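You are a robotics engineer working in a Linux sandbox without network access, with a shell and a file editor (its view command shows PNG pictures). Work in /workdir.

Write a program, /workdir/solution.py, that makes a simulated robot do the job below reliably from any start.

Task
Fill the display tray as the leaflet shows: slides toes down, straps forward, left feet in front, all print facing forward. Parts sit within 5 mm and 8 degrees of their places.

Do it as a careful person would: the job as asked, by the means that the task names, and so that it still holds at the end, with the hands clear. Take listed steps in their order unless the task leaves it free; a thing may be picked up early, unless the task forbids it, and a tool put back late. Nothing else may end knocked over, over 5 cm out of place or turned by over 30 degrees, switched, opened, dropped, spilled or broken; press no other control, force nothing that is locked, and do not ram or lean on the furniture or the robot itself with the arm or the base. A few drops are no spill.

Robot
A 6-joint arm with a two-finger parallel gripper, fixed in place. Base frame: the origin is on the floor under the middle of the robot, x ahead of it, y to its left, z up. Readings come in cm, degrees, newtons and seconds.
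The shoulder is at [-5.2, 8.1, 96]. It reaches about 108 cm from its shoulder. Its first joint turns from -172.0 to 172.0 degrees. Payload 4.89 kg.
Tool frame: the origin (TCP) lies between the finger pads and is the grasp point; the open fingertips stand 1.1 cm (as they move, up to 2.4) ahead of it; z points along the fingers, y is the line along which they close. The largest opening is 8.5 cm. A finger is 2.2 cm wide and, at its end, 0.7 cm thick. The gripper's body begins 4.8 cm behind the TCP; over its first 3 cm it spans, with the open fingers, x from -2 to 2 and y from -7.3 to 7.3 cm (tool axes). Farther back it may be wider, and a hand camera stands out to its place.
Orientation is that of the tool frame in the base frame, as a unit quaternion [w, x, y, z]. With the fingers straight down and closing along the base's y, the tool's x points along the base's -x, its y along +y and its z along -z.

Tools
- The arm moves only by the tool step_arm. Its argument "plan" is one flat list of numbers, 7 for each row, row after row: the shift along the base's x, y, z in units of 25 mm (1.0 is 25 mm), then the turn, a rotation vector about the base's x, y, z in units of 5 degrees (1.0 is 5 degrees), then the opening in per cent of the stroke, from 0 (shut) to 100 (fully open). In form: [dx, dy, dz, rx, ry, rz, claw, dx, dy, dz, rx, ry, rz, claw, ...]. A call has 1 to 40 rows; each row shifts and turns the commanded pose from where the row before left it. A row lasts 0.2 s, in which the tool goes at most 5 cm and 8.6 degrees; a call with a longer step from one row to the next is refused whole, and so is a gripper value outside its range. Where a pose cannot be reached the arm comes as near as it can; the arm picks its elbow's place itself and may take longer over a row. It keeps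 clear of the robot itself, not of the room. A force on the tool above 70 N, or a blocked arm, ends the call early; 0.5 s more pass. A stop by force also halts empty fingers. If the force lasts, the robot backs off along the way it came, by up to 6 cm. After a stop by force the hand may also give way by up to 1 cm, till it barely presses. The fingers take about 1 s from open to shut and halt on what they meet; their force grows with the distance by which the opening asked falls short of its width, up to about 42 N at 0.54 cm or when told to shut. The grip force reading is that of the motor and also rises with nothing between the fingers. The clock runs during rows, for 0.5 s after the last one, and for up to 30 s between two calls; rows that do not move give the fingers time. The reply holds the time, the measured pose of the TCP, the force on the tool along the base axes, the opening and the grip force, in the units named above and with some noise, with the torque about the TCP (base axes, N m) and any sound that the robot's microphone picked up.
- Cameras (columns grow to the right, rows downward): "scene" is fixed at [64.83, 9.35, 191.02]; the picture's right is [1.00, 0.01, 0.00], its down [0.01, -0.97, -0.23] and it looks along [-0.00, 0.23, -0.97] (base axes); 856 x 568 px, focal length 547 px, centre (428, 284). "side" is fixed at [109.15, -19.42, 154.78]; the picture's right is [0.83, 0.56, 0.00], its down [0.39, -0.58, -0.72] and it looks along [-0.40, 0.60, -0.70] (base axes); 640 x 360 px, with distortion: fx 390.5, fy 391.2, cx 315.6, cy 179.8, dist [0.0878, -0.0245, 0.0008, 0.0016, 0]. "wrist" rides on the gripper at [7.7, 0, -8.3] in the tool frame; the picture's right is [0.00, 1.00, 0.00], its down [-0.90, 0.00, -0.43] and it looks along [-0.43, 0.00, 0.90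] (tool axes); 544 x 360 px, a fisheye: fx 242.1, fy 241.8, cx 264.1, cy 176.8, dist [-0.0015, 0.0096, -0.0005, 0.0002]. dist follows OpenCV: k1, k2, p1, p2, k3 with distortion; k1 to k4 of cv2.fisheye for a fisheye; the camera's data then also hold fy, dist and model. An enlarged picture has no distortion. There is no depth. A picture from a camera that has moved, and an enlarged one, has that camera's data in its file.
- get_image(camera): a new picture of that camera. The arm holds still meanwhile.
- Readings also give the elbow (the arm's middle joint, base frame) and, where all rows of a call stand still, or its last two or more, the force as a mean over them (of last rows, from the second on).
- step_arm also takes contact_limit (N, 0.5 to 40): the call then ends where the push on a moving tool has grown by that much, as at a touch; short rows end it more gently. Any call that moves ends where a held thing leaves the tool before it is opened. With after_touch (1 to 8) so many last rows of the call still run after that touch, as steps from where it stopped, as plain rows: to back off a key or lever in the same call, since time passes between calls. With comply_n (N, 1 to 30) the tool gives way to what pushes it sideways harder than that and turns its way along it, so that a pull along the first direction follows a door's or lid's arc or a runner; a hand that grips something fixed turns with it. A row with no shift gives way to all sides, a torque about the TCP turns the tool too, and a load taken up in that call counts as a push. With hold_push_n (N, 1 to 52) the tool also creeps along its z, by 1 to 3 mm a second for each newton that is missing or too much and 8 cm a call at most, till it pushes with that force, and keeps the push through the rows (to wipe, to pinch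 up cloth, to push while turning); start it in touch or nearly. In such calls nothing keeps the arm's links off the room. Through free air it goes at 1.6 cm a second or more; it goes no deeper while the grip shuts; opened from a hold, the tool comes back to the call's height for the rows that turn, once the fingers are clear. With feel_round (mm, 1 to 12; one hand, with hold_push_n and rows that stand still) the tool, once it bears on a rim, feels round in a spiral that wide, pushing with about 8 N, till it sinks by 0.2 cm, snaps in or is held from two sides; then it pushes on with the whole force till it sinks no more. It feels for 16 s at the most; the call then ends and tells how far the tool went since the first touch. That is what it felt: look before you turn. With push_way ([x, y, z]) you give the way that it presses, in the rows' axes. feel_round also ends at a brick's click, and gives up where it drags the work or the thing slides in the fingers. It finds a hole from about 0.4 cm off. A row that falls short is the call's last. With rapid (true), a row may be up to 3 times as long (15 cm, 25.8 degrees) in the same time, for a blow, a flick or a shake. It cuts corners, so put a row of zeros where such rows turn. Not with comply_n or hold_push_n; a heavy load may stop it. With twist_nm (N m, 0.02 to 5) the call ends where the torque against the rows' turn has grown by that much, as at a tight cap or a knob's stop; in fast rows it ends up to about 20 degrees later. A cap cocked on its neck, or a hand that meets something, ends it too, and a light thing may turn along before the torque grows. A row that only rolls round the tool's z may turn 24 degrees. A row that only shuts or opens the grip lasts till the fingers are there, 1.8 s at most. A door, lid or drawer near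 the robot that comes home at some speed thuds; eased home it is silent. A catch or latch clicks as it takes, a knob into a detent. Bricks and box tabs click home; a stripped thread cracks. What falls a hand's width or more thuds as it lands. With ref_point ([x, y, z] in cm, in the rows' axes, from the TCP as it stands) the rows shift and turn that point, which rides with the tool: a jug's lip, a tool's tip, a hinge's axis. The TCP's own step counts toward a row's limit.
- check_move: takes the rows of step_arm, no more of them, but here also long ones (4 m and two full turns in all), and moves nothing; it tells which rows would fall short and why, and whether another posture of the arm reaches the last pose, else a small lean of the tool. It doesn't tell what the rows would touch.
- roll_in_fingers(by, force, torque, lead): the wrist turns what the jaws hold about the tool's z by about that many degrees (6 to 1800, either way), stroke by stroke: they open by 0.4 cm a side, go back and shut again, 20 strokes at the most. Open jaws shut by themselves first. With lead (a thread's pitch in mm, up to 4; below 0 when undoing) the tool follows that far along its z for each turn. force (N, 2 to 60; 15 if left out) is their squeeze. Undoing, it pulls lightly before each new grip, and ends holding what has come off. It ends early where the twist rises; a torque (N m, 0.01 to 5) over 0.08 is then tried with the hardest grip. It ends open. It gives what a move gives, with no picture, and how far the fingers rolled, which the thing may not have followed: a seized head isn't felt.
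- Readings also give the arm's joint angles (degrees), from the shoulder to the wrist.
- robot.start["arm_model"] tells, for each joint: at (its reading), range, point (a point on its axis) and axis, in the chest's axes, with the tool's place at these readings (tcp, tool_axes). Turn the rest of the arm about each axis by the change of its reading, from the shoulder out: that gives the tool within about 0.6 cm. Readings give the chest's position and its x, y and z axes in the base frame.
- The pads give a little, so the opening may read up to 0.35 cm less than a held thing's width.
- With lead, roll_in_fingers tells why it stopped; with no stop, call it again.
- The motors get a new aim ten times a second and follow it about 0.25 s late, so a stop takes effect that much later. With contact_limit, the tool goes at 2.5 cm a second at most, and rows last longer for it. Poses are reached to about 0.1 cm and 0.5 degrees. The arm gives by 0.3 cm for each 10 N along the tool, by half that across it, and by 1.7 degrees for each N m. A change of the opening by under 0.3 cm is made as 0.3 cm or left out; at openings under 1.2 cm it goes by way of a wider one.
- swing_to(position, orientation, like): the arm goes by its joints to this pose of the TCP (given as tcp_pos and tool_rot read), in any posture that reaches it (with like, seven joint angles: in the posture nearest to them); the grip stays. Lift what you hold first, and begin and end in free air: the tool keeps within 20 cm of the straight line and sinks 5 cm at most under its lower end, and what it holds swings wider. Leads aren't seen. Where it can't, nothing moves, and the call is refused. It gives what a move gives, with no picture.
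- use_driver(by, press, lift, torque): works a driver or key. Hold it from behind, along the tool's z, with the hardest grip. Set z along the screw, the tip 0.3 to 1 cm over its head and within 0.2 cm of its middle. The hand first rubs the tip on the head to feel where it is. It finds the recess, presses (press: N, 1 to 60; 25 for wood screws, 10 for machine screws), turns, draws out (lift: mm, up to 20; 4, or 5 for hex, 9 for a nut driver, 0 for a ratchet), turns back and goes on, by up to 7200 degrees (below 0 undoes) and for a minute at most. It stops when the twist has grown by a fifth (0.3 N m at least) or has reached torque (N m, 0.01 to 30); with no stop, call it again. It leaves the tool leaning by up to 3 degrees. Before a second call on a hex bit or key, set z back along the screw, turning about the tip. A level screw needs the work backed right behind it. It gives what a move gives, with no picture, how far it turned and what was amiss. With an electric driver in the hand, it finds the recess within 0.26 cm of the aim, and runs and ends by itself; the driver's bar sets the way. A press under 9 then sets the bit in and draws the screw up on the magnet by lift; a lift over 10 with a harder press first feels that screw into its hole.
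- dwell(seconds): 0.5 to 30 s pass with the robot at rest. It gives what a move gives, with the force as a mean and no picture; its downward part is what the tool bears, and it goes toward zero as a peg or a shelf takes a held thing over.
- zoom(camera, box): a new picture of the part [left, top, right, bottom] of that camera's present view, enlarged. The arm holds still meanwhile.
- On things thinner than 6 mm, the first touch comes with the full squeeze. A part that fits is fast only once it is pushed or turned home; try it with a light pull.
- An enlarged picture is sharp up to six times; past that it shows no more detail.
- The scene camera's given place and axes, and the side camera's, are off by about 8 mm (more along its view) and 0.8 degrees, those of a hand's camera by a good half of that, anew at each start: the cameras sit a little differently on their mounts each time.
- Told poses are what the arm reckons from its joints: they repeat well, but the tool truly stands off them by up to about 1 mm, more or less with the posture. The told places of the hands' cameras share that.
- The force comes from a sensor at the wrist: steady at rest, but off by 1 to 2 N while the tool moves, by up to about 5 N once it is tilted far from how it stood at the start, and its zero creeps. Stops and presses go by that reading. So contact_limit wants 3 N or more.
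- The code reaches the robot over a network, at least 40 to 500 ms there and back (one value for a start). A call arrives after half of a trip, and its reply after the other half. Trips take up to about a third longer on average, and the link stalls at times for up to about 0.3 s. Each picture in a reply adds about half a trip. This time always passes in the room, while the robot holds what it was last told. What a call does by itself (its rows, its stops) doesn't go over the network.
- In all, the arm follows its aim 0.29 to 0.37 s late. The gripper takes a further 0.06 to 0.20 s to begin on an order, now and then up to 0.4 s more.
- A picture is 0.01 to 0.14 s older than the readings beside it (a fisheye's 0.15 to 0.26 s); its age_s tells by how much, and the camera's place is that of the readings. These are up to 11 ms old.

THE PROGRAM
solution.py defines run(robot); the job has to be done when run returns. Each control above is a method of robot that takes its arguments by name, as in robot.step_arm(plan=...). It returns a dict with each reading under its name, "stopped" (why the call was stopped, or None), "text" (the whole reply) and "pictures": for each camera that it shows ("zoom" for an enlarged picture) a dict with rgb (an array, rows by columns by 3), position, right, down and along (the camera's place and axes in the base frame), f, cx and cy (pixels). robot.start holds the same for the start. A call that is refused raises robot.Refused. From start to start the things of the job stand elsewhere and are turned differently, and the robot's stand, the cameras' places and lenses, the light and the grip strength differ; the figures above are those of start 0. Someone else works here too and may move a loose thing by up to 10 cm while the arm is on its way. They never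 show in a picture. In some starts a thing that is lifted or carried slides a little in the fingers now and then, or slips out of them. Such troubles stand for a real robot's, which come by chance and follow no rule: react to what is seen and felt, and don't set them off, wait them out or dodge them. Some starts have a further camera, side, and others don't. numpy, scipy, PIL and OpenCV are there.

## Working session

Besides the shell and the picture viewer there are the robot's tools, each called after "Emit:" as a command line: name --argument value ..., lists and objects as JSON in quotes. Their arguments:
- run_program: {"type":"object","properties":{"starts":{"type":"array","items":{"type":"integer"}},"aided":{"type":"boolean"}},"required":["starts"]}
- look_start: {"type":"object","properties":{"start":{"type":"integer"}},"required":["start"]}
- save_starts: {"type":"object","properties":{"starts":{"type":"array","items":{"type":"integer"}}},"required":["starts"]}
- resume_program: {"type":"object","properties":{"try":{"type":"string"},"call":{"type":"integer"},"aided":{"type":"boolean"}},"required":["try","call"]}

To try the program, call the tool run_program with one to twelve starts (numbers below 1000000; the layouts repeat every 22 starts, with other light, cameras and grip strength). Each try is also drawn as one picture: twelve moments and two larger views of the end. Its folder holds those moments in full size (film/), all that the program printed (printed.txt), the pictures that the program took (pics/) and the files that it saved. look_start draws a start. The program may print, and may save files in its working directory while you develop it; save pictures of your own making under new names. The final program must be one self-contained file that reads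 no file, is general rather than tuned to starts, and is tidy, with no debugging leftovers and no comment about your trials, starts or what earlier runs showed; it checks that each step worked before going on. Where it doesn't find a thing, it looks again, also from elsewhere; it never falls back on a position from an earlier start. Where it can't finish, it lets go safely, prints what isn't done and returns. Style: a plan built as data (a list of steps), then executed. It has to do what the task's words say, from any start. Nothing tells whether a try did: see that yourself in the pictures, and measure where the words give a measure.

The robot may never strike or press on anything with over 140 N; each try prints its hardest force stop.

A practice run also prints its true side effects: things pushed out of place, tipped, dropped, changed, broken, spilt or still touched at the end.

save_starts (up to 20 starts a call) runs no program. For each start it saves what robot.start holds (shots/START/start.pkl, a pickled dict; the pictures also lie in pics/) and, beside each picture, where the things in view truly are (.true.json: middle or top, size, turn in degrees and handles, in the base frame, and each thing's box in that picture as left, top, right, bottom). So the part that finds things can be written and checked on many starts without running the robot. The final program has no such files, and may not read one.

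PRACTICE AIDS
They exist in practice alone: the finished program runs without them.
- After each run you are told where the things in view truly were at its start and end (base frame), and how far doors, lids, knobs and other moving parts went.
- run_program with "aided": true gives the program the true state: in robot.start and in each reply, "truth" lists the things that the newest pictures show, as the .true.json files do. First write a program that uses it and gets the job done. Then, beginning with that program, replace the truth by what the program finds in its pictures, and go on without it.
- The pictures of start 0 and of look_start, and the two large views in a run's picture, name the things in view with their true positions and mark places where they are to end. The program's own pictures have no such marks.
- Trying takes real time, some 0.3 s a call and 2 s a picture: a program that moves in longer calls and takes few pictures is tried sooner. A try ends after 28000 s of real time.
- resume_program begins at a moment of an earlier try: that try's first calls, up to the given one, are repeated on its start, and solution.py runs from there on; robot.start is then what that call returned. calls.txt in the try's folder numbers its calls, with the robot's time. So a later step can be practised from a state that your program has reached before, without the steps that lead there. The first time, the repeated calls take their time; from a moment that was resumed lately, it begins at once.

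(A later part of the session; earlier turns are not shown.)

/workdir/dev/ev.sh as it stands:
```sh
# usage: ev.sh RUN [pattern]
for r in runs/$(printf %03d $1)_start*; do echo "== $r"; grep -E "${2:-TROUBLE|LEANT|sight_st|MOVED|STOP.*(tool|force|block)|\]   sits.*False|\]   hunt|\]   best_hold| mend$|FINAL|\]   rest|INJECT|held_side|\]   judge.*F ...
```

```bash
cd /workdir; sh dev/ev.sh 32;  for f in left right; do echo -n "$f: "; grep -hE "sits.*$f slide True" runs/032_start*/log.txt | sed 's/.*true \[//; s/[])(,]//g' | awk 'NF==5{print $2"/"$5}' | sort -n | tr '\n' ' '; echo; done
```

```text
== runs/032_start112
[214 458s]   sits  pink right slide False err [-0.07 -0.08  0.28 -6.31 -1.34  1.5 ] true [-9.91  2.24  7.7 ] (180, 97)
[217 471s]   seize_seated mend<advance mend
[505 1105s] FINAL +0.1+0.3/90 +0.2+0.3/90 -0.2+0.1/92 +0.0+0.1/92 -0.2-0.0/90 -0.1+0.2/90 -0.0+0.1/91 +0.1+0.1/90
[505 1105s] END cpu 79
== runs/032_start113
[499 1180s] FINAL -0.1+0.2/90 +0.1+0.1/91 -0.1+0.2/90 +0.1+0.2/90 -0.1+0.0/93 +0.0+0.1/91 +0.0+0.2/90 +0.1+0.2/90
[499 1180s] END cpu 77
== runs/032_start115
[98 198s] TROUBLE ('it catches on its way in',) put<advance
[102 206s]   held_side set_down<advance 0
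[109 227s]   sight_standing set_down<advance -0.02 true [array([-0.02,  0.13])]
[166 325s] TROUBLE ('it catches on its way in',) put<advance
[170 334s]   held_side set_down<advance 0
[177 354s]   sight_standing set_down<advance 0.18 true [array([-0.09, -0.39])]
[263 524s]    STOP row  6: the held thing left the tool; the commanded pose is now the me [0.4, 0.0, 0.5] w 0.0
[263 524s] TROUBLE ('it is not in the fingers',) follow<go
[264 525s] TROUBLE ('it is not in the fingers',) follow<grip
[526 1235s]    MOVED orange left-fo [ 21.3  71.6  76.4 -60.    0. ] from [ 18.6  77.6  76.4 -55.    0. ]
[526 1235s] TROUBLE ('it has moved',) 
[730 1694s] FINAL +0.0+0.2/90 +0.1+0.1/90 -0.1+0.3/90 +0.3+0.2/90 -0.1-0.0/95 -0.0+0.3/90 -0.1+0.3/90 +0.1+0.4/90
[730 1694s] END cpu 98
== runs/032_start116
[71 154s]    MOVED display tray [ 53.6  65.8  79.6 -50.    0. ] from [ 57.3  70.8  79.6 -51.    0. ]
[71 154s]    MOVED long divider [ 53.3  65.5  79.1 -50.    0. ] from [ 57.   70.6  79.1 -51.    0. ]
[499 1138s] FINAL +0.1+0.4/90 +0.3+0.2/91 +0.1+0.3/90 +0.2+0.2/90 -0.2+0.2/90 +0.1+0.1/90 -0.1+0.1/91 +0.1+0.1/90
[499 1138s] END cpu 75
== runs/032_start117
[48 101s]    STOP row  8: the held thing left the tool; the commanded pose is now the me [0.1, 0.2, -0.6] w 0.0
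[48 101s] TROUBLE ('it is not in the fingers',) follow<go
[49 102s] TROUBLE ('it is not in the fingers',) follow<grip
[53 111s]    MOVED long divider [ 59.8  58.2  78.7 -48.   14. ] from [ 55.8  55.   79.2 -56.    0. ]
[57 116s]   sits  long divider False err [ 0.03 -0.43 16.18 -0.14 -0.24 -0.04] true None []
[75 172s]   hunt  at [ 1.1 -7.3  4.7] tilt 13 true 14 err [-0.   -0.09 -0.03]
[75 172s]   best_hold  cost 0.03 gap 1.7 tip [ 1.6  0.  -1.9] way [ 0.  0. -1.] world [-0.17 -0.15 -0.97] room 0.1
[79 206s]   held_side set_down<advance 0
[79 206s] TROUBLE ('there is no room to stand it',) set_down<advance
[83 216s]    MOVED display tray [ 58.3  65.9 102.1  41.    5. ] from [ 64.5  63.9  79.6 -48.    0. ]
[85 219s]    MOVED display tray [ 53.7  61.1 116.4  41.    8. ] from [ 58.3  65.9 102.1  41.    5. ]
[87 220s]    MOVED display tray [ 48.6  57.9 110.4  42.   22. ] from [ 53.7  61.1 116.4  41.    8. ]
[89 224s]    MOVED display tray [ 36.3  67.1 100.8  37.    8. ] from [ 48.6  57.9 110.4  42.   22. ]
[91 226s]    MOVED display tray [ 58.   81.6 106.3  35.   28. ] from [ 36.3  67.1 100.8  37.    8. ]
[93 230s]    MOVED display tray [ 52.4  58.  115.   82.   10. ] from [ 58.   81.6 106.3  35.   28. ]
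[95 232s]    MOVED display tray [ 56.3  49.1 110.4  82.   22. ] from [ 52.4  58.  115.   82.   10. ]
[97 236s]    MOVED display tray [ 41.   48.  100.9  80.    8. ] from [ 56.3  49.1 110.4  82.   22. ]
[99 240s]    MOVED display tray [ 57.5  59.9 100.9  -9.    8. ] from [ 41.   48.  100.9  80.    8. ]
[101 242s]    MOVED display tray [ 58.6  63.9 116.8   2.   10. ] from [ 57.5  59.9 100.9  -9.    8. ]
[103 245s]    MOVED display tray [ 48.6  69.5 110.5   2.   22. ] from [ 58.6  63.9 116.8   2.   10. ]
[105 249s]    MOVED display tray [ 43.4  82.3 101.9   2.    8. ] from [ 48.6  69.5 110.5   2.   22. ]
[107 251s]    MOVED display tray [ 70.4  75.5 106.4  -3.   27. ] from [ 43.4  82.3 101.9   2.    8. ]
[107 251s] TROUBLE ('the tray is not to be found',) find<recover
[111 259s]    MOVED display tray [ 58.2  65.9 102.1  42.    5. ] from [ 70.4  75.5 106.4  -3.   27. ]
[113 262s]    MOVED display tray [ 53.7  61.1 116.4  41.    8. ] from [ 58.2  65.9 102.1  42.    5. ]
[115 264s]    MOVED display tray [ 48.7  57.9 110.4  42.   22. ] from [ 53.7  61.1 116.4  41.    8. ]
[117 267s]    MOVED display tray [ 36.1  67.  100.8  39.    8. ] from [ 48.7  57.9 110.4  42.   22. ]
[119 268s]    MOVED display tray [ 40.3  70.6 100.9  41.    8. ] from [ 36.1  67.  100.8  39.    8. ]
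[121 273s]    MOVED display tray [ 52.4  58.  115.   82.   10. ] from [ 40.3  70.6 100.9  41.    8. ]
[123 276s]    MOVED display tray [ 56.2  49.2 110.4  82.   22. ] from [ 52.4  58.  115.   82.   10. ]
[125 279s]    MOVED display tray [ 41.   47.4 100.9  80.    9. ] from [ 56.2  49.2 110.4  82.   22. ]
[127 283s]    MOVED display tray [ 57.3  59.3 100.8  -9.    8. ] from [ 41.   47.4 100.9  80.    9. ]
[129 286s]    MOVED display tray [ 58.6  63.8 116.9   2.   10. ] from [ 57.3  59.3 100.8  -9.    8. ]
[131 289s]    MOVED display tray [ 48.6  69.5 110.5   2.   22. ] from [ 58.6  63.8 116.9   2.   10. ]
[133 291s]    MOVED display tray [ 43.1  82.1 101.9   2.    8. ] from [ 48.6  69.5 110.5   2.   22. ]
[135 294s]    MOVED display tray [ 71.3  75.7 106.3  -3.   27. ] from [ 43.1  82.1 101.9   2.    8. ]
[135 294s] TROUBLE ('the tray is not to be found',) find<recover
[139 302s]    MOVED display tray [ 58.2  65.9 102.1  42.    5. ] from [ 71.3  75.7 106.3  -3.   27. ]
[141 304s]    MOVED display tray [ 53.7  61.  116.4  42.    7. ] from [ 58.2  65.9 102.1  42.    5. ]
[143 306s]    MOVED display tray [ 48.8  58.  110.4  42.   22. ] from [ 53.7  61.  116.4  42.    7. ]
[145 309s]    MOVED display tray [ 36.   66.8 100.8  40.    8. ] from [ 48.8  58.  110.4  42.   22. ]
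[147 311s]    MOVED display tray [ 40.   70.3 100.8  41.    8. ] from [ 36.   66.8 100.8  40.    8. ]
[149 315s]    MOVED display tray [ 52.5  58.1 115.   82.   10. ] from [ 40.   70.3 100.8  41.    8. ]
[151 317s]    MOVED display tray [ 56.2  49.1 110.4  82.   22. ] from [ 52.5  58.1 115.   82.   10. ]
[153 321s]    MOVED display tray [ 41.2  48.1 100.9  80.    8. ] from [ 56.2  49.1 110.4  82.   22. ]
[155 325s]    MOVED display tray [ 57.4  59.5 100.9  -8.    8. ] from [ 41.2  48.1 100.9  80.    8. ]
[157 327s]    MOVED display tray [ 58.7  63.9 116.8   2.   10. ] from [ 57.4  59.5 100.9  -8.    8. ]
[159 330s]    MOVED display tray [ 48.6  69.5 110.4   2.   22. ] from [ 58.7  63.9 116.8   2.   10. ]
[161 333s]    MOVED display tray [ 43.7  82.2 101.8   2.    8. ] from [ 48.6  69.5 110.4   2.   22. ]
[163 336s]    MOVED display tray [ 70.8  75.4 106.5  -4.   27. ] from [ 43.7  82.2 101.8   2.    8. ]
[163 336s] TROUBLE ('the tray is not to be found',) find<recover
[167 344s]    MOVED display tray [ 58.3  65.9 102.   41.    5. ] from [ 70.8  75.4 106.5  -4.   27. ]
[169 346s]    MOVED display tray [ 53.7  61.1 116.4  41.    8. ] from [ 58.3  65.9 102.   41.    5. ]
[171 348s]    MOVED display tray [ 48.7  58.  110.4  42.   22. ] from [ 53.7  61.1 116.4  41.    8. ]
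[173 352s]    MOVED display tray [ 36.1  67.  100.8  40.    8. ] from [ 48.7  58.  110.4  42.   22. ]
[175 353s]    MOVED display tray [ 40.1  70.4 100.8  41.    8. ] from [ 36.1  67.  100.8  40.    8. ]
[177 358s]    MOVED display tray [ 52.4  58.  115.   82.   10. ] from [ 40.1  70.4 100.8  41.    8. ]
[179 360s]    MOVED display tray [ 56.2  49.1 110.4  82.   22. ] from [ 52.4  58.  115.   82.   10. ]
[181 364s]    MOVED display tray [ 41.1  48.  100.8  79.    8. ] from [ 56.2  49.1 110.4  82.   22. ]
[183 368s]    MOVED display tray [ 57.3  59.7 100.8  -8.    8. ] from [ 41.1  48.  100.8  79.    8. ]
[185 370s]    MOVED display tray [ 58.7  63.8 116.7   2.   10. ] from [ 57.3  59.7 100.8  -8.    8. ]
[187 373s]    MOVED display tray [ 48.5  69.5 110.4   2.   22. ] from [ 58.7  63.8 116.7   2.   10. ]
[189 376s]    MOVED display tray [ 43.1  82.3 101.8   3.    8. ] from [ 48.5  69.5 110.4   2.   22. ]
[191 379s]    MOVED display tray [ 71.   75.8 106.4  -4.   27. ] from [ 43.1  82.3 101.8   3.    8. ]
[191 379s] TROUBLE ('the tray is not to be found',) find<recover
[195 388s]    MOVED display tray [ 58.2  65.8 102.1  42.    4. ] from [ 71.   75.8 106.4  -4.   27. ]
[197 390s]    MOVED display tray [ 53.7  61.1 116.4  41.    8. ] from [ 58.2  65.8 102.1  42.    4. ]
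[199 392s]    MOVED display tray [ 48.6  58.  110.4  42.   22. ] from [ 53.7  61.1 116.4  41.    8. ]
[201 395s]    MOVED display tray [ 36.5  67.1 100.8  39.    8. ] from [ 48.6  58.  110.4  42.   22. ]
[203 397s]    MOVED display tray [ 40.2  70.4 100.8  41.    8. ] from [ 36.5  67.1 100.8  39.    8. ]
[205 400s]    MOVED display tray [ 52.5  58.  114.9  83.   10. ] from [ 40.2  70.4 100.8  41.    8. ]
[207 403s]    MOVED display tray [ 56.2  49.3 110.4  82.   22. ] from [ 52.5  58.  114.9  83.   10. ]
[209 407s]    MOVED display tray [ 41.3  48.2 100.9  81.    8. ] from [ 56.2  49.3 110.4  82.   22. ]
[211 410s]    MOVED display tray [ 57.2  59.1 100.9  -8.    9. ] from [ 41.3  48.2 100.9  81.    8. ]
[213 413s]    MOVED display tray [ 58.7  63.9 116.8   1.   10. ] from [ 57.2  59.1 100.9  -8.    9. ]
[215 416s]    MOVED display tray [ 48.5  69.5 110.4   2.   22. ] from [ 58.7  63.9 116.8   1.   10. ]
[217 418s]    MOVED display tray [ 43.8  82.2 101.8   2.    8. ] from [ 48.5  69.5 110.4   2.   22. ]
[219 421s]    MOVED display tray [ 70.8  75.6 106.4  -3.   27. ] from [ 43.8  82.2 101.8   2.    8. ]
[219 421s] TROUBLE ('the tray is not to be found',) find<recover
[223 429s]    MOVED display tray [ 58.2  65.9 102.   42.    5. ] from [ 70.8  75.6 106.4  -3.   27. ]
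[225 432s]    MOVED display tray [ 53.8  61.1 116.3  41.    8. ] from [ 58.2  65.9 102.   42.    5. ]
[227 433s]    MOVED display tray [ 48.7  57.9 110.4  42.   21. ] from [ 53.8  61.1 116.3  41.    8. ]
[229 436s]    MOVED display tray [ 36.5  67.3 100.8  39.    8. ] from [ 48.7  57.9 110.4  42.   21. ]
[231 439s]    MOVED display tray [ 57.9  81.3 106.5  35.   29. ] from [ 36.5  67.3 100.8  39.    8. ]
[233 443s]    MOVED display tray [ 52.4  58.1 115.   82.   10. ] from [ 57.9  81.3 106.5  35.   29. ]
[235 445s]    MOVED display tray [ 56.3  49.2 110.4  82.   21. ] from [ 52.4  58.1 115.   82.   10. ]
[237 449s]    MOVED display tray [ 41.1  48.6 100.8  78.    8. ] from [ 56.3  49.2 110.4  82.   21. ]
[239 453s]    MOVED display tray [ 57.5  59.5 100.8  -8.    9. ] from [ 41.1  48.6 100.8  78.    8. ]
[241 455s]    MOVED display tray [ 58.7  63.8 116.7   2.   10. ] from [ 57.5  59.5 100.8  -8.    9. ]
[243 458s]    MOVED display tray [ 48.5  69.5 110.4   2.   22. ] from [ 58.7  63.8 116.7   2.   10. ]
[245 460s]    MOVED display tray [ 42.8  82.4 101.8   2.    8. ] from [ 48.5  69.5 110.4   2.   22. ]
[247 463s]    MOVED display tray [ 71.1  75.7 106.4  -4.   27. ] from [ 42.8  82.4 101.8   2.    8. ]
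[247 463s] TROUBLE ('the tray is not to be found',) find<recover
[251 471s]    MOVED display tray [ 58.2  65.9 102.1  42.    5. ] from [ 71.1  75.7 106.4  -4.   27. ]
[253 474s]    MOVED display tray [ 53.8  61.2 116.4  42.    8. ] from [ 58.2  65.9 102.1  42.    5. ]
[255 476s]    MOVED display tray [ 48.7  57.9 110.4  42.   21. ] from [ 53.8  61.2 116.4  42.    8. ]
[257 479s]    MOVED display tray [ 36.6  67.2 100.7  39.    8. ] from [ 48.7  57.9 110.4  42.   21. ]
[259 480s]    MOVED display tray [ 40.3  70.4 100.8  41.    8. ] from [ 36.6  67.2 100.7  39.    8. ]
[261 484s]    MOVED display tray [ 52.5  58.  114.9  82.   10. ] from [ 40.3  70.4 100.8  41.    8. ]
[263 486s]    MOVED display tray [ 56.2  49.3 110.4  82.   22. ] from [ 52.5  58.  114.9  82.   10. ]
[265 490s]    MOVED display tray [ 41.   47.8 100.9  80.    8. ] from [ 56.2  49.3 110.4  82.   22. ]
[267 494s]    MOVED display tray [ 57.3  59.7 100.8  -8.    9. ] from [ 41.   47.8 100.9  80.    8. ]
[269 496s]    MOVED display tray [ 58.8  63.9 116.8   1.   10. ] from [ 57.3  59.7 100.8  -8.    9. ]
[271 499s]    MOVED display tray [ 48.6  69.6 110.4   2.   22. ] from [ 58.8  63.9 116.8   1.   10. ]
[273 502s]    MOVED display tray [ 43.9  82.2 101.8   2.    8. ] from [ 48.6  69.6 110.4   2.   22. ]
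[275 504s]    MOVED display tray [ 71.   75.6 106.4  -4.   27. ] from [ 43.9  82.2 101.8   2.    8. ]
[275 504s] TROUBLE ('the tray is not to be found',) find<recover
[280 515s] FINAL -21.8-9.1/0 +32.2-34.7/0 +2.6-32.6/0 -14.5+11.3/0 -37.6+18.2/0 +8.7-26.4/0 -3.4-41.9/0 -45.4-4.7/0
[280 515s] END cpu 93
== runs/032_start118
[228 536s]    MOVED purple right-f [ 56.4  58.6  80.2 116.  122. ] from [ 55.1  59.1 100.  123.  156. ]
[230 542s]   sits  purple right slide False err [-0.  0. -0. -0.  0.  0.] true None []
[234 553s]   sits  purple right slide False err [-0.    0.   -0.02  0.   -0.02 -0.  ] true None []
[252 604s]   hunt  at [11.1  8.8  6.5] tilt 123 true 122 err [-0.02  0.34  0.05]
[252 604s]   best_hold  cost 0.85 gap 6.0 tip [ 0.  -3.6  1.3] way [0.   0.97 0.26] world [ 0.28  0.12 -0.95] room 0.1
[256 628s]   rest set_down<advance [42.6 -3.3  5.7] z [0.51 0.57 0.64]
[263 655s]    MOVED purple right-f [ 62.8  24.7  76.4 -40.    0. ] from [ 56.4  58.6  80.2 116.  122. ]
[555 1346s] FINAL -0.1+0.3/90 -0.0+0.2/91 -0.2+0.2/90 -0.0+0.2/90 -0.4+0.2/90 -0.3+0.2/90 -0.1+0.1/90 +0.4-0.0/90
[555 1346s] END cpu 96
== runs/032_start119
[158 300s] TROUBLE ('it catches on its way in',) put<advance
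[162 306s]   held_side set_down<advance 0
[169 325s]   sight_standing set_down<advance -0.51 true [array([-0.56,  0.08])]
[351 807s]    MOVED green left-foo [ 53.   55.9  82.1 139.   79. ] from [ 56.3  59.1  99.1 139.  147. ]
[353 812s]   sits  green left slide False err [0. 0. 0. 0. 0. 0.] true [-3.65 -2.94  8.1 ] (181, 79)
[357 822s]   sits  green left slide False err [ 0.02  0.   -0.   -0.   -0.01 -0.  ] true [-3.67 -2.94  8.1 ] (181, 79)
[376 873s]   hunt  at [-3.7 -2.8  8.1] tilt 77 true 79 err [-0.04  0.02 -0.14]
[376 873s]   best_hold  cost 0.21 gap 7.2 tip [0.  4.1 0.4] way [ 0.   -0.87 -0.5 ] world [-0.19 -0.22 -0.96] room 0.8
[380 898s]   rest set_down<advance [-23.7  -9.3   3.1] z [-0.09 -0.41  0.91]
[387 923s]    MOVED green left-foo [ 34.   64.9  76.4 -14.    0. ] from [ 53.   55.9  82.1 139.   79. ]
[448 1075s]    STOP row  11: the held thing left the tool; the commanded pose is now the m [0.3, 1.4, -1.3] w 0.0
[448 1075s] TROUBLE ('it is not in the fingers',) follow<go
[449 1076s] TROUBLE ('it is not in the fingers',) follow<grip
[471 1138s]   hunt  at [-40.8  -6.1   2.5] tilt 10 true 0 err [-0.21  0.1  -0.1 ]
[655 1497s] TROUBLE ('it catches on its way in',) put<advance
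[659 1505s]   held_side set_down<advance 0
[666 1522s]   sight_standing set_down<advance 0.10 true []
[731 1644s]   judge review<persist green right slide False [ 0.57 -0.11  0.2   8.26  0.84  5.02] 0.55
[735 1657s]   sits  green right slide False err [ 0.66 -0.13  0.11  7.18  1.11  3.63] true [-4.09  2.08  8.  ] (181, 80)
[738 1669s]   seize_seated mend<advance mend
[752 1702s] FINAL +0.1-0.0/90 +0.0-0.1/86 -0.2+0.1/90 +0.0+0.1/90 -0.2+0.0/90 +0.1+0.1/90 -0.1+0.2/90 +0.3+0.2/90
[752 1702s] END cpu 141
== runs/032_start120
[466 1076s] TROUBLE ('it is not to be found',) find<take
[474 1092s]   sits  header False err [-1.47  2.7  -5.1   0.    0.    0.5 ] true None []
[492 1144s]   hunt  at [-1.2  8.9  8.7] tilt 2 true None err None
[492 1144s]   best_hold  cost 0.03 gap 1.7 tip [-1.6  0.  -1.9] way [ 0.  0. -1.] world [ 0.02  0.02 -1.  ] room 1.9
[496 1170s]   held_side set_down<advance 0
[503 1187s]   sight_standing set_down<advance -0.11 true []
TypeError: 'NoneType' object is not subscriptable
[506 1194s] FINAL -0.1-0.2/95 +0.0-0.1/93 -0.1+0.2/90 +0.1+0.2/90 -0.1+0.1/92 +0.1+0.2/90 -0.2+0.2/91 +0.1+0.2/90
[506 1194s] END cpu 112
== runs/032_start121
[497 1141s] FINAL -0.0+0.0/91 +0.1+0.1/91 -0.3+0.1/90 +0.0+0.1/90 -0.2+0.3/90 +0.1+0.1/90 -0.2+0.2/90 +0.0+0.2/90
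[497 1141s] END cpu 78
== runs/032_start122
[125 237s] TROUBLE ('it catches on its way in',) put<advance
[129 243s]   held_side set_down<advance 0
[136 259s]   sight_standing set_down<advance -1.23 true [array([-1.43, -0.06])]
[163 312s]    STOP row  5: the held thing left the tool; the commanded pose is now the me [-0.4, 0.6, 0.5] w 0.0
[163 312s] TROUBLE ('it is not in the fingers',) follow<go
[164 314s] TROUBLE ('it is not in the fingers',) follow<grip
[190 383s]   hunt  at [50.5 -6.2  2.7] tilt 88 true 88 err [ 0.03 -0.08  0.06]
[190 383s]   best_hold  cost 0.50 gap 2.6 tip [-0.  -0.5 -1.7] way [ 0.   -0.57 -0.82] world [-0.55  0.58 -0.6 ] room 4.9
[193 410s] TROUBLE ('the fingers met something on their way to it',) approach<rescue
[215 470s]   hunt  at [50.5 -6.2  2.6] tilt 88 true 88 err [ 0.03 -0.02  0.08]
[215 470s]   best_hold  cost 0.57 gap 2.6 tip [-3.5 -0.5 -1.7] way [ 0.   -0.57 -0.82] world [-0.54  0.58 -0.61] room 4.9
[219 496s] TROUBLE ('the fingers met something on their way to it',) approach<rescue
[241 555s]   hunt  at [50.5 -6.2  2.6] tilt 88 true 88 err [ 0.02 -0.02  0.08]
[241 555s]   best_hold  cost 0.72 gap 2.6 tip [-3.  -0.5 -1.5] way [ 0.58 -0.57 -0.58] world [ 0.04  0.8  -0.59] room 4.8
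[244 578s] TROUBLE ('the fingers met something on their way to it',) approach<rescue
[266 637s]   hunt  at [50.5 -6.1  2.6] tilt 88 true 88 err [ 0.02 -0.02  0.07]
[266 637s]   best_hold  cost 0.72 gap 2.6 tip [-3.7 -0.5 -4.8] way [ 0.82 -0.57  0.  ] world [ 0.61  0.54 -0.57] room 1.7
[270 664s]   held_side set_down<advance -90
[277 680s]   sight_standing set_down<advance -0.02 true [array([ 0.05, -0.06])]
[280 688s]   held_side set_down<advance -90
[287 704s]   sight_standing set_down<advance -0.03 true [array([ 0.05, -0.35])]
[290 711s]   held_side set_down<advance -90
[297 727s]   sight_standing set_down<advance -0.04 true [array([ 0.05, -0.35])]
[300 734s]   held_side set_down<advance -90
[307 750s]   sight_standing set_down<advance 0.02 true [array([0.12, 0.01])]
[310 757s]   held_side set_down<advance -90
[317 773s]   sight_standing set_down<advance 0.16 true [array([0.2 , 0.08])]
[320 781s]   held_side set_down<advance -90
[327 796s]   sight_standing set_down<advance -0.02 true [array([0.05, 0.08])]
[330 804s]   held_side set_down<advance -90
[337 820s]   sight_standing set_down<advance -0.02 true [array([0.06, 0.36])]
[340 828s]   held_side set_down<advance -90
[347 843s]   sight_standing set_down<advance -0.01 true [array([0.05, 0.08])]
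[350 851s]   held_side set_down<advance -90
[357 867s]   sight_standing set_down<advance -0.00 true [array([ 0.05, -0.35])]
[360 874s]   held_side set_down<advance -90
[367 890s]   sight_standing set_down<advance -0.03 true [array([ 0.05, -0.06])]
[370 898s]   held_side set_down<advance -90
[377 914s]   sight_standing set_down<advance 0.01 true [array([0.06, 0.22])]
[380 921s] TROUBLE ('it does not sit well',) install<persist
[382 924s]    STOP row  3: the held thing left the tool; the commanded pose is now the me [-1.9, -0.1, -0.4] w 0.0
[382 924s] TROUBLE ('it is not in the fingers',) follow<recover
[383 925s] TROUBLE ('it is not in the fingers',) follow<grip
[405 985s]   hunt  at [ 46.9 -10.    2.5] tilt 90 true 90 err [-0.    0.07  0.04]
[405 985s]   best_hold  cost 0.50 gap 2.6 tip [-0.   0.5 -1.7] way [ 0.    0.57 -0.82] world [-0.59  0.57 -0.57] room 1.6
[408 1007s] TROUBLE ('the fingers met something on their way to it',) approach<rescue
[434 1078s]   hunt  at [ 46.8 -10.    2.5] tilt 90 true 90 err [0.   0.05 0.1 ]
[434 1078s]   best_hold  cost 0.57 gap 2.6 tip [-3.5  0.5 -1.7] way [ 0.    0.57 -0.82] world [-0.59  0.57 -0.58] room 1.4
[437 1100s] TROUBLE ('the fingers met something on their way to it',) approach<rescue
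[439 1104s] FINAL -10.0-7.6/0 +42.5+5.2/0 +22.5-8.5/0 -25.6+5.0/0 -44.3+6.4/0 +16.8+4.8/0 +18.6-9.0/0 -38.8-13.4/0
[439 1104s] END cpu 214
left: -3.36/95 -3.33/95 -3.3/94 -3.28/95 -3.19/93 -3.19/94 -3.18/95 -3.15/93 -3.14/93 -3.09/92 -3.08/90 -3.08/92 -3.07/92 -3.06/92 -3.06/93 -3.05/90 -3.05/93 -3.03/92 -3.03/92 -3.03/93 -3.02/92 -3.02/93 -2.99/93 -2.98/92 -2.97/91 -2.97/91 -2.97/92 -2.97/92 -2.96/91 -2.93/90 -2.9/91 -2.88/91 
right: 2.37/93 2.37/94 2.4/93 2.4/93 2.41/92 2.44/93 2.45/93 2.48/92 2.48/93 2.49/93 2.49/93 2.52/92 2.52/92 2.53/91 2.53/92 2.54/91 2.55/91 2.55/92 2.56/91 2.56/92 2.59/92 2.6/90 2.6/91 2.6/91 2.61/90 2.63/90 2.63/90 2.64/90 2.66/90 2.66/91 2.67/92 2.68/90 2.71/90 
```

```bash
cd /workdir; mkdir -p old/src_v7 && cp src/* old/src_v7/; wc -l src/*; cat src/a_core.py
```

```text
   249 src/a_core.py
   362 src/b_vision.py
   238 src/c_things.py
   143 src/d_cell.py
   710 src/e_parts.py
   161 src/f_slides.py
   181 src/g_job.py
  2044 total
"""Fill the display tray as the leaflet shows.

The job is the list PLAN at the end of this file. Each step finds its part with the cameras, takes
it, puts it in its place and looks whether it sits there.
Lengths are in cm, angles in degrees, and poses are 4 x 4 matrices in the base frame.
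"""
from contextlib import suppress
from dataclasses import dataclass, field, replace
from functools import cache, cached_property
from itertools import product

import cv2
import numpy as np
from numpy.linalg import inv, norm
from scipy.ndimage import map_coordinates
from scipy.spatial.transform import Rotation


class Trouble(Exception):
    """Something did not go as planned."""


class EmptyHand(Trouble):
    """The fingers were told to shut, and hold nothing."""


# ---------------------------------------------------------------------------------------- poses

X, Y, Z = np.eye(3)


def unit(v):
    return v / np.maximum(norm(v, axis=-1, keepdims=True), 1e-9)


def frame(origin, axes):
    pose = np.eye(4)
    pose[:3, :3], pose[:3, 3] = axes, origin
    return pose


def shift(x=0.0, y=0.0, z=0.0):
    return frame((x, y, z), np.eye(3))


def turn(axis, angle):
    return frame((0, 0, 0), cv2.Rodrigues(np.radians(angle) * np.asarray(axis, float))[0])


def nudge(six):
    """The pose given by a shift and a rotation vector."""
    return shift(*six[:3]) @ turn(six[3:6], 1)


def rotation_vector(pose):
    return Rotation.from_matrix(pose[:3, :3]).as_rotvec(degrees=True)


def apply(pose, points):
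    return np.asarray(points, float) @ pose[:3, :3].T + pose[:3, 3]


def about(point, pose):
    """The same change of pose, made about a point."""
    return shift(*point) @ pose @ inv(shift(*point))


def at(pose):
    return pose[:3, 3]


def bearing(v):
    return np.degrees(np.arctan2(v[1], v[0]))


def heading(angle):
    return turn(Z, angle)[:3, 0]


def corners(low, high):
    return np.array(list(product(*zip(low, high))), float)


def span(low, high, step):
    return np.linspace(low, high, int(np.ceil((high - low) / step - 1e-6)) + 1)


def grid(*ranges):
    return np.stack(np.meshgrid(*ranges, indexing="ij"), -1).reshape(-1, len(ranges)).astype(float)


# ------------------------------------------------------------------------------------------ arm

SHOULDER = np.array([6.0, 0.0, 96.0])            # where the first two axes cross
UPPER_ARM, FOREARM, SIDE_STEP, WRIST, HAND = 42.5, 39.2, 13.4, 10.0, 24.21
JOINT_RANGE = np.array([(-168, 168), (-9, 110), (0, 161), (-63, 270), (20, 160), (-173, 173)])
LINK_RADII = (7.3, 7.3, 5.5, 5.5, 5.5, 5.0)      # round the points along the arm, from the elbow on
STROKE = 8.51
DOWN = turn(Y, 180)                              # fingers down, closing along y, camera toward -x
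CAMERA = np.array([7.7, 0.0, -8.26])             # in the tool frame
CAMERA_TILT = 25.5


def solve_arm(tool):
    """Joint angles for a tool pose, the reach to spare, and the points along the arm."""
    along = tool[:3, 2]
    wrist = at(tool) - HAND * along - SHOULDER
    q1 = bearing(wrist) - np.degrees(np.arcsin(min(1, SIDE_STEP / norm(wrist[:2]))))
    out, side = heading(q1), heading(q1 + 90)
    link = unit(np.cross(along, side))
    knuckle = wrist - WRIST * link
    ahead, up = knuckle @ out, knuckle[2]
    stretch = np.hypot(ahead, up)
    q3 = np.arccos(np.clip((stretch**2 - UPPER_ARM**2 - FOREARM**2) / (2 * UPPER_ARM * FOREARM), -1, 1))
    q2 = np.arctan2(ahead, up) - np.arctan2(FOREARM * np.sin(q3), UPPER_ARM + FOREARM * np.cos(q3))
    q4 = q2 + q3 - np.arctan2(-link[2], link @ out)
    q5 = np.arccos(along @ side)
    q6 = np.arctan2(np.cross(tool[:3, 0], link) @ along, -link @ tool[:3, 0])
    elbow = UPPER_ARM * (np.sin(q2) * out + np.cos(q2) * Z)
    chain = [elbow, knuckle - (SIDE_STEP - 0.7) * side, knuckle + side, knuckle, wrist, wrist + 10 * along]
    return np.r_[q1, np.degrees([q2, q3, q4, q5, q6])], UPPER_ARM + FOREARM - stretch, SHOULDER + chain


def tool_axes(q):
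    return (turn(Z, q[0]) @ turn(Y, q[1] + q[2] - q[3]) @ turn(X, 90 - q[4]) @ DOWN @ turn(Z, q[5]))[:3, :3]


def reachable(tool, spare=0.5):
    q, left, _ = solve_arm(tool)
    return left >= spare and bool(np.all((q >= JOINT_RANGE[:, 0]) & (q <= JOINT_RANGE[:, 1])))


def outward(point):
    return unit((point - SHOULDER) * (1, 1, 0))


def drawn_in(tool, spare=1.0):
    """The pose, moved toward the robot as far as the reach asks, or away from it as far as the elbow asks."""
    for _ in range(12):
        q, left, _ = solve_arm(tool)
        if left >= spare and q[1] >= JOINT_RANGE[1, 0]:
            break
        tool = shift(*outward(at(tool)) * (left - spare - 0.05 if left < spare else 2)) @ tool
    return tool


def fingertip(gap):
    """How far the fingertips stand ahead of the TCP at this opening."""
    return np.sqrt(5.75**2 - (gap / 2 - 0.57) ** 2) - 3.3


def fingertips(gap):
    return corners((-1.1, -gap / 2 - 0.7, fingertip(gap)), (1.1, gap / 2 + 0.7, fingertip(gap)))


def hand_balls(gap):
    """Balls (x, y, z, radius) in the tool frame that cover the gripper and its camera."""
    tip, pad = fingertip(gap), gap / 2
    finger = [(x, pad + 0.35, tip - 0.35, 0.35) for x in (-0.8, 0, 0.8)]
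    finger += [(x, pad + 0.6, tip - back, 0.65) for x in (-0.5, 0.5) for back in (1.5, 2.8)]
    finger += [(0, pad + 1.2, tip - 4.2, 1.3), (0, pad + 1.8, tip - 5.6, 1.5)]
    finger += [(x, y, -6.6, 1.6) for x in (-0.5, 0.5) for y in (1.2, 3.3, 4.7 + gap / 9)]
    body = [(0, 0, -9.5, 4.0), (0, 0, -13, 4.2), (4.5, 0, -11.5, 2.2), (8.3, 0, -9.7, 2.7)]
    return np.vstack([finger, np.array(finger) * (1, -1, 1, 1), body])


def distance_to(points, boxes):
    """Each point's distance from the nearest of the boxes (pose, low, high); below 0 inside one."""
    poses, low, high = (np.array(column) for column in zip(*boxes))
    local = (points - poses[:, None, :3, 3]) @ poses[:, :3, :3]
    excess = np.maximum(low[:, None] - local, local - high[:, None])
    return np.min(norm(np.maximum(excess, 0), axis=2) + np.minimum(excess.max(2), 0), axis=0)


def clearance(tool, balls, boxes):
    """The least distance to the boxes from the arm and from balls that ride on the tool."""
    chain = solve_arm(tool)[2]
    links = np.linspace(chain[:-1], chain[1:], 6).reshape(-1, 3)
    radii = np.r_[balls[:, 3], np.linspace(LINK_RADII[:-1], LINK_RADII[1:], 6).ravel()]
    return np.min(distance_to(np.vstack([apply(tool, balls[:, :3]), links]), boxes) - radii)


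def straight(start, goal, step=4.0, angle=6.0):
    """Poses along the straight line, the goal included."""
    rotation = rotation_vector(goal @ inv(start))
    count = int(max(1, np.ceil(norm(at(goal) - at(start)) / step), np.ceil(norm(rotation) / angle)))
    return [frame(at(start) + t * (at(goal) - at(start)), (turn(rotation, t) @ start)[:3, :3])
            for t in np.arange(1, count + 1) / count]


def sweep_round(start, goal):
    """Poses along an arc round the robot, on which the wrist's joints turn evenly."""
    def polar(tool):
        offset = at(tool) - SHOULDER
        return np.r_[bearing(offset), norm(offset[:2]), offset[2], solve_arm(tool)[0]]

    a, b = polar(start), polar(goal)
    change = abs(b - a)
    turning = change[3] + abs((b - a)[4:7] @ (1, 1, -1)) + change[7] + change[8]
    count = int(max(1, change[0] / 3, norm(change[1:3]) / 3.5, turning / 8) + 1)
    stations = np.linspace(a, b, count + 1)[1:-1]
    return [drawn_in(frame(SHOULDER + s[1] * heading(s[0]) + s[2] * Z, tool_axes(s[3:]))) for s in stations] + [goal]


class Arm:
    """Moves the tool and keeps the newest readings."""

    def __init__(self, robot):
        self.robot = robot
        self._read(robot.start)
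        self.gap = min(self.width, STROKE)

    def _read(self, reply):
        w, x, y, z = reply["tool_rot"]
        self.pose = frame(reply["tcp_pos"], Rotation.from_quat([x, y, z, w]).as_matrix())
        self.width = reply["width"]
        self.force = np.array(reply.get("mean force", reply["wrist_force"]), float)
        self.stopped = reply["stopped"]

    def follow(self, poses, touch=None):
        """Go through the poses and come to rest. Returns False if a touch or a stop ended the move early."""
        rows, last = [], self.pose
        for pose in poses:
            for part in straight(last, pose, 4.8, 8.4):
                rows.append((np.r_[(at(part) - at(last)) / 2.5, rotation_vector(part @ inv(last)) / 5], part))
                last = part
        rows += [(np.zeros(6), last)] * 2
        options = {"contact_limit": float(touch)} if touch else {}
        for first in range(0, len(rows), 40):
            batch = rows[first:first + 40]
            plan = [float(value) for row, _ in batch for value in (*row, 100 * self.gap / STROKE)]
            self._read(self.robot.step_arm(plan=plan, **options))
            if self.gap == 0 and self.width < 0.15:
                raise EmptyHand("it is not in the fingers")
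            if self.stopped or norm(at(self.pose) - at(batch[-1][1])) > 0.7:
                return False
        return True

    def settle(self, goal):
        """Go to a pose close by, and take out the error that the readings show."""
        for _ in range(4):
            if norm(at(self.pose) - at(goal)) < 0.04 and norm(rotation_vector(goal @ inv(self.pose))) < 0.25:
                break
            self.follow(straight(self.pose, goal, 1.5))

    def grip(self, gap):
        self.gap = float(np.clip(gap, 0, STROKE))
        self.follow([])
        return self.width
```

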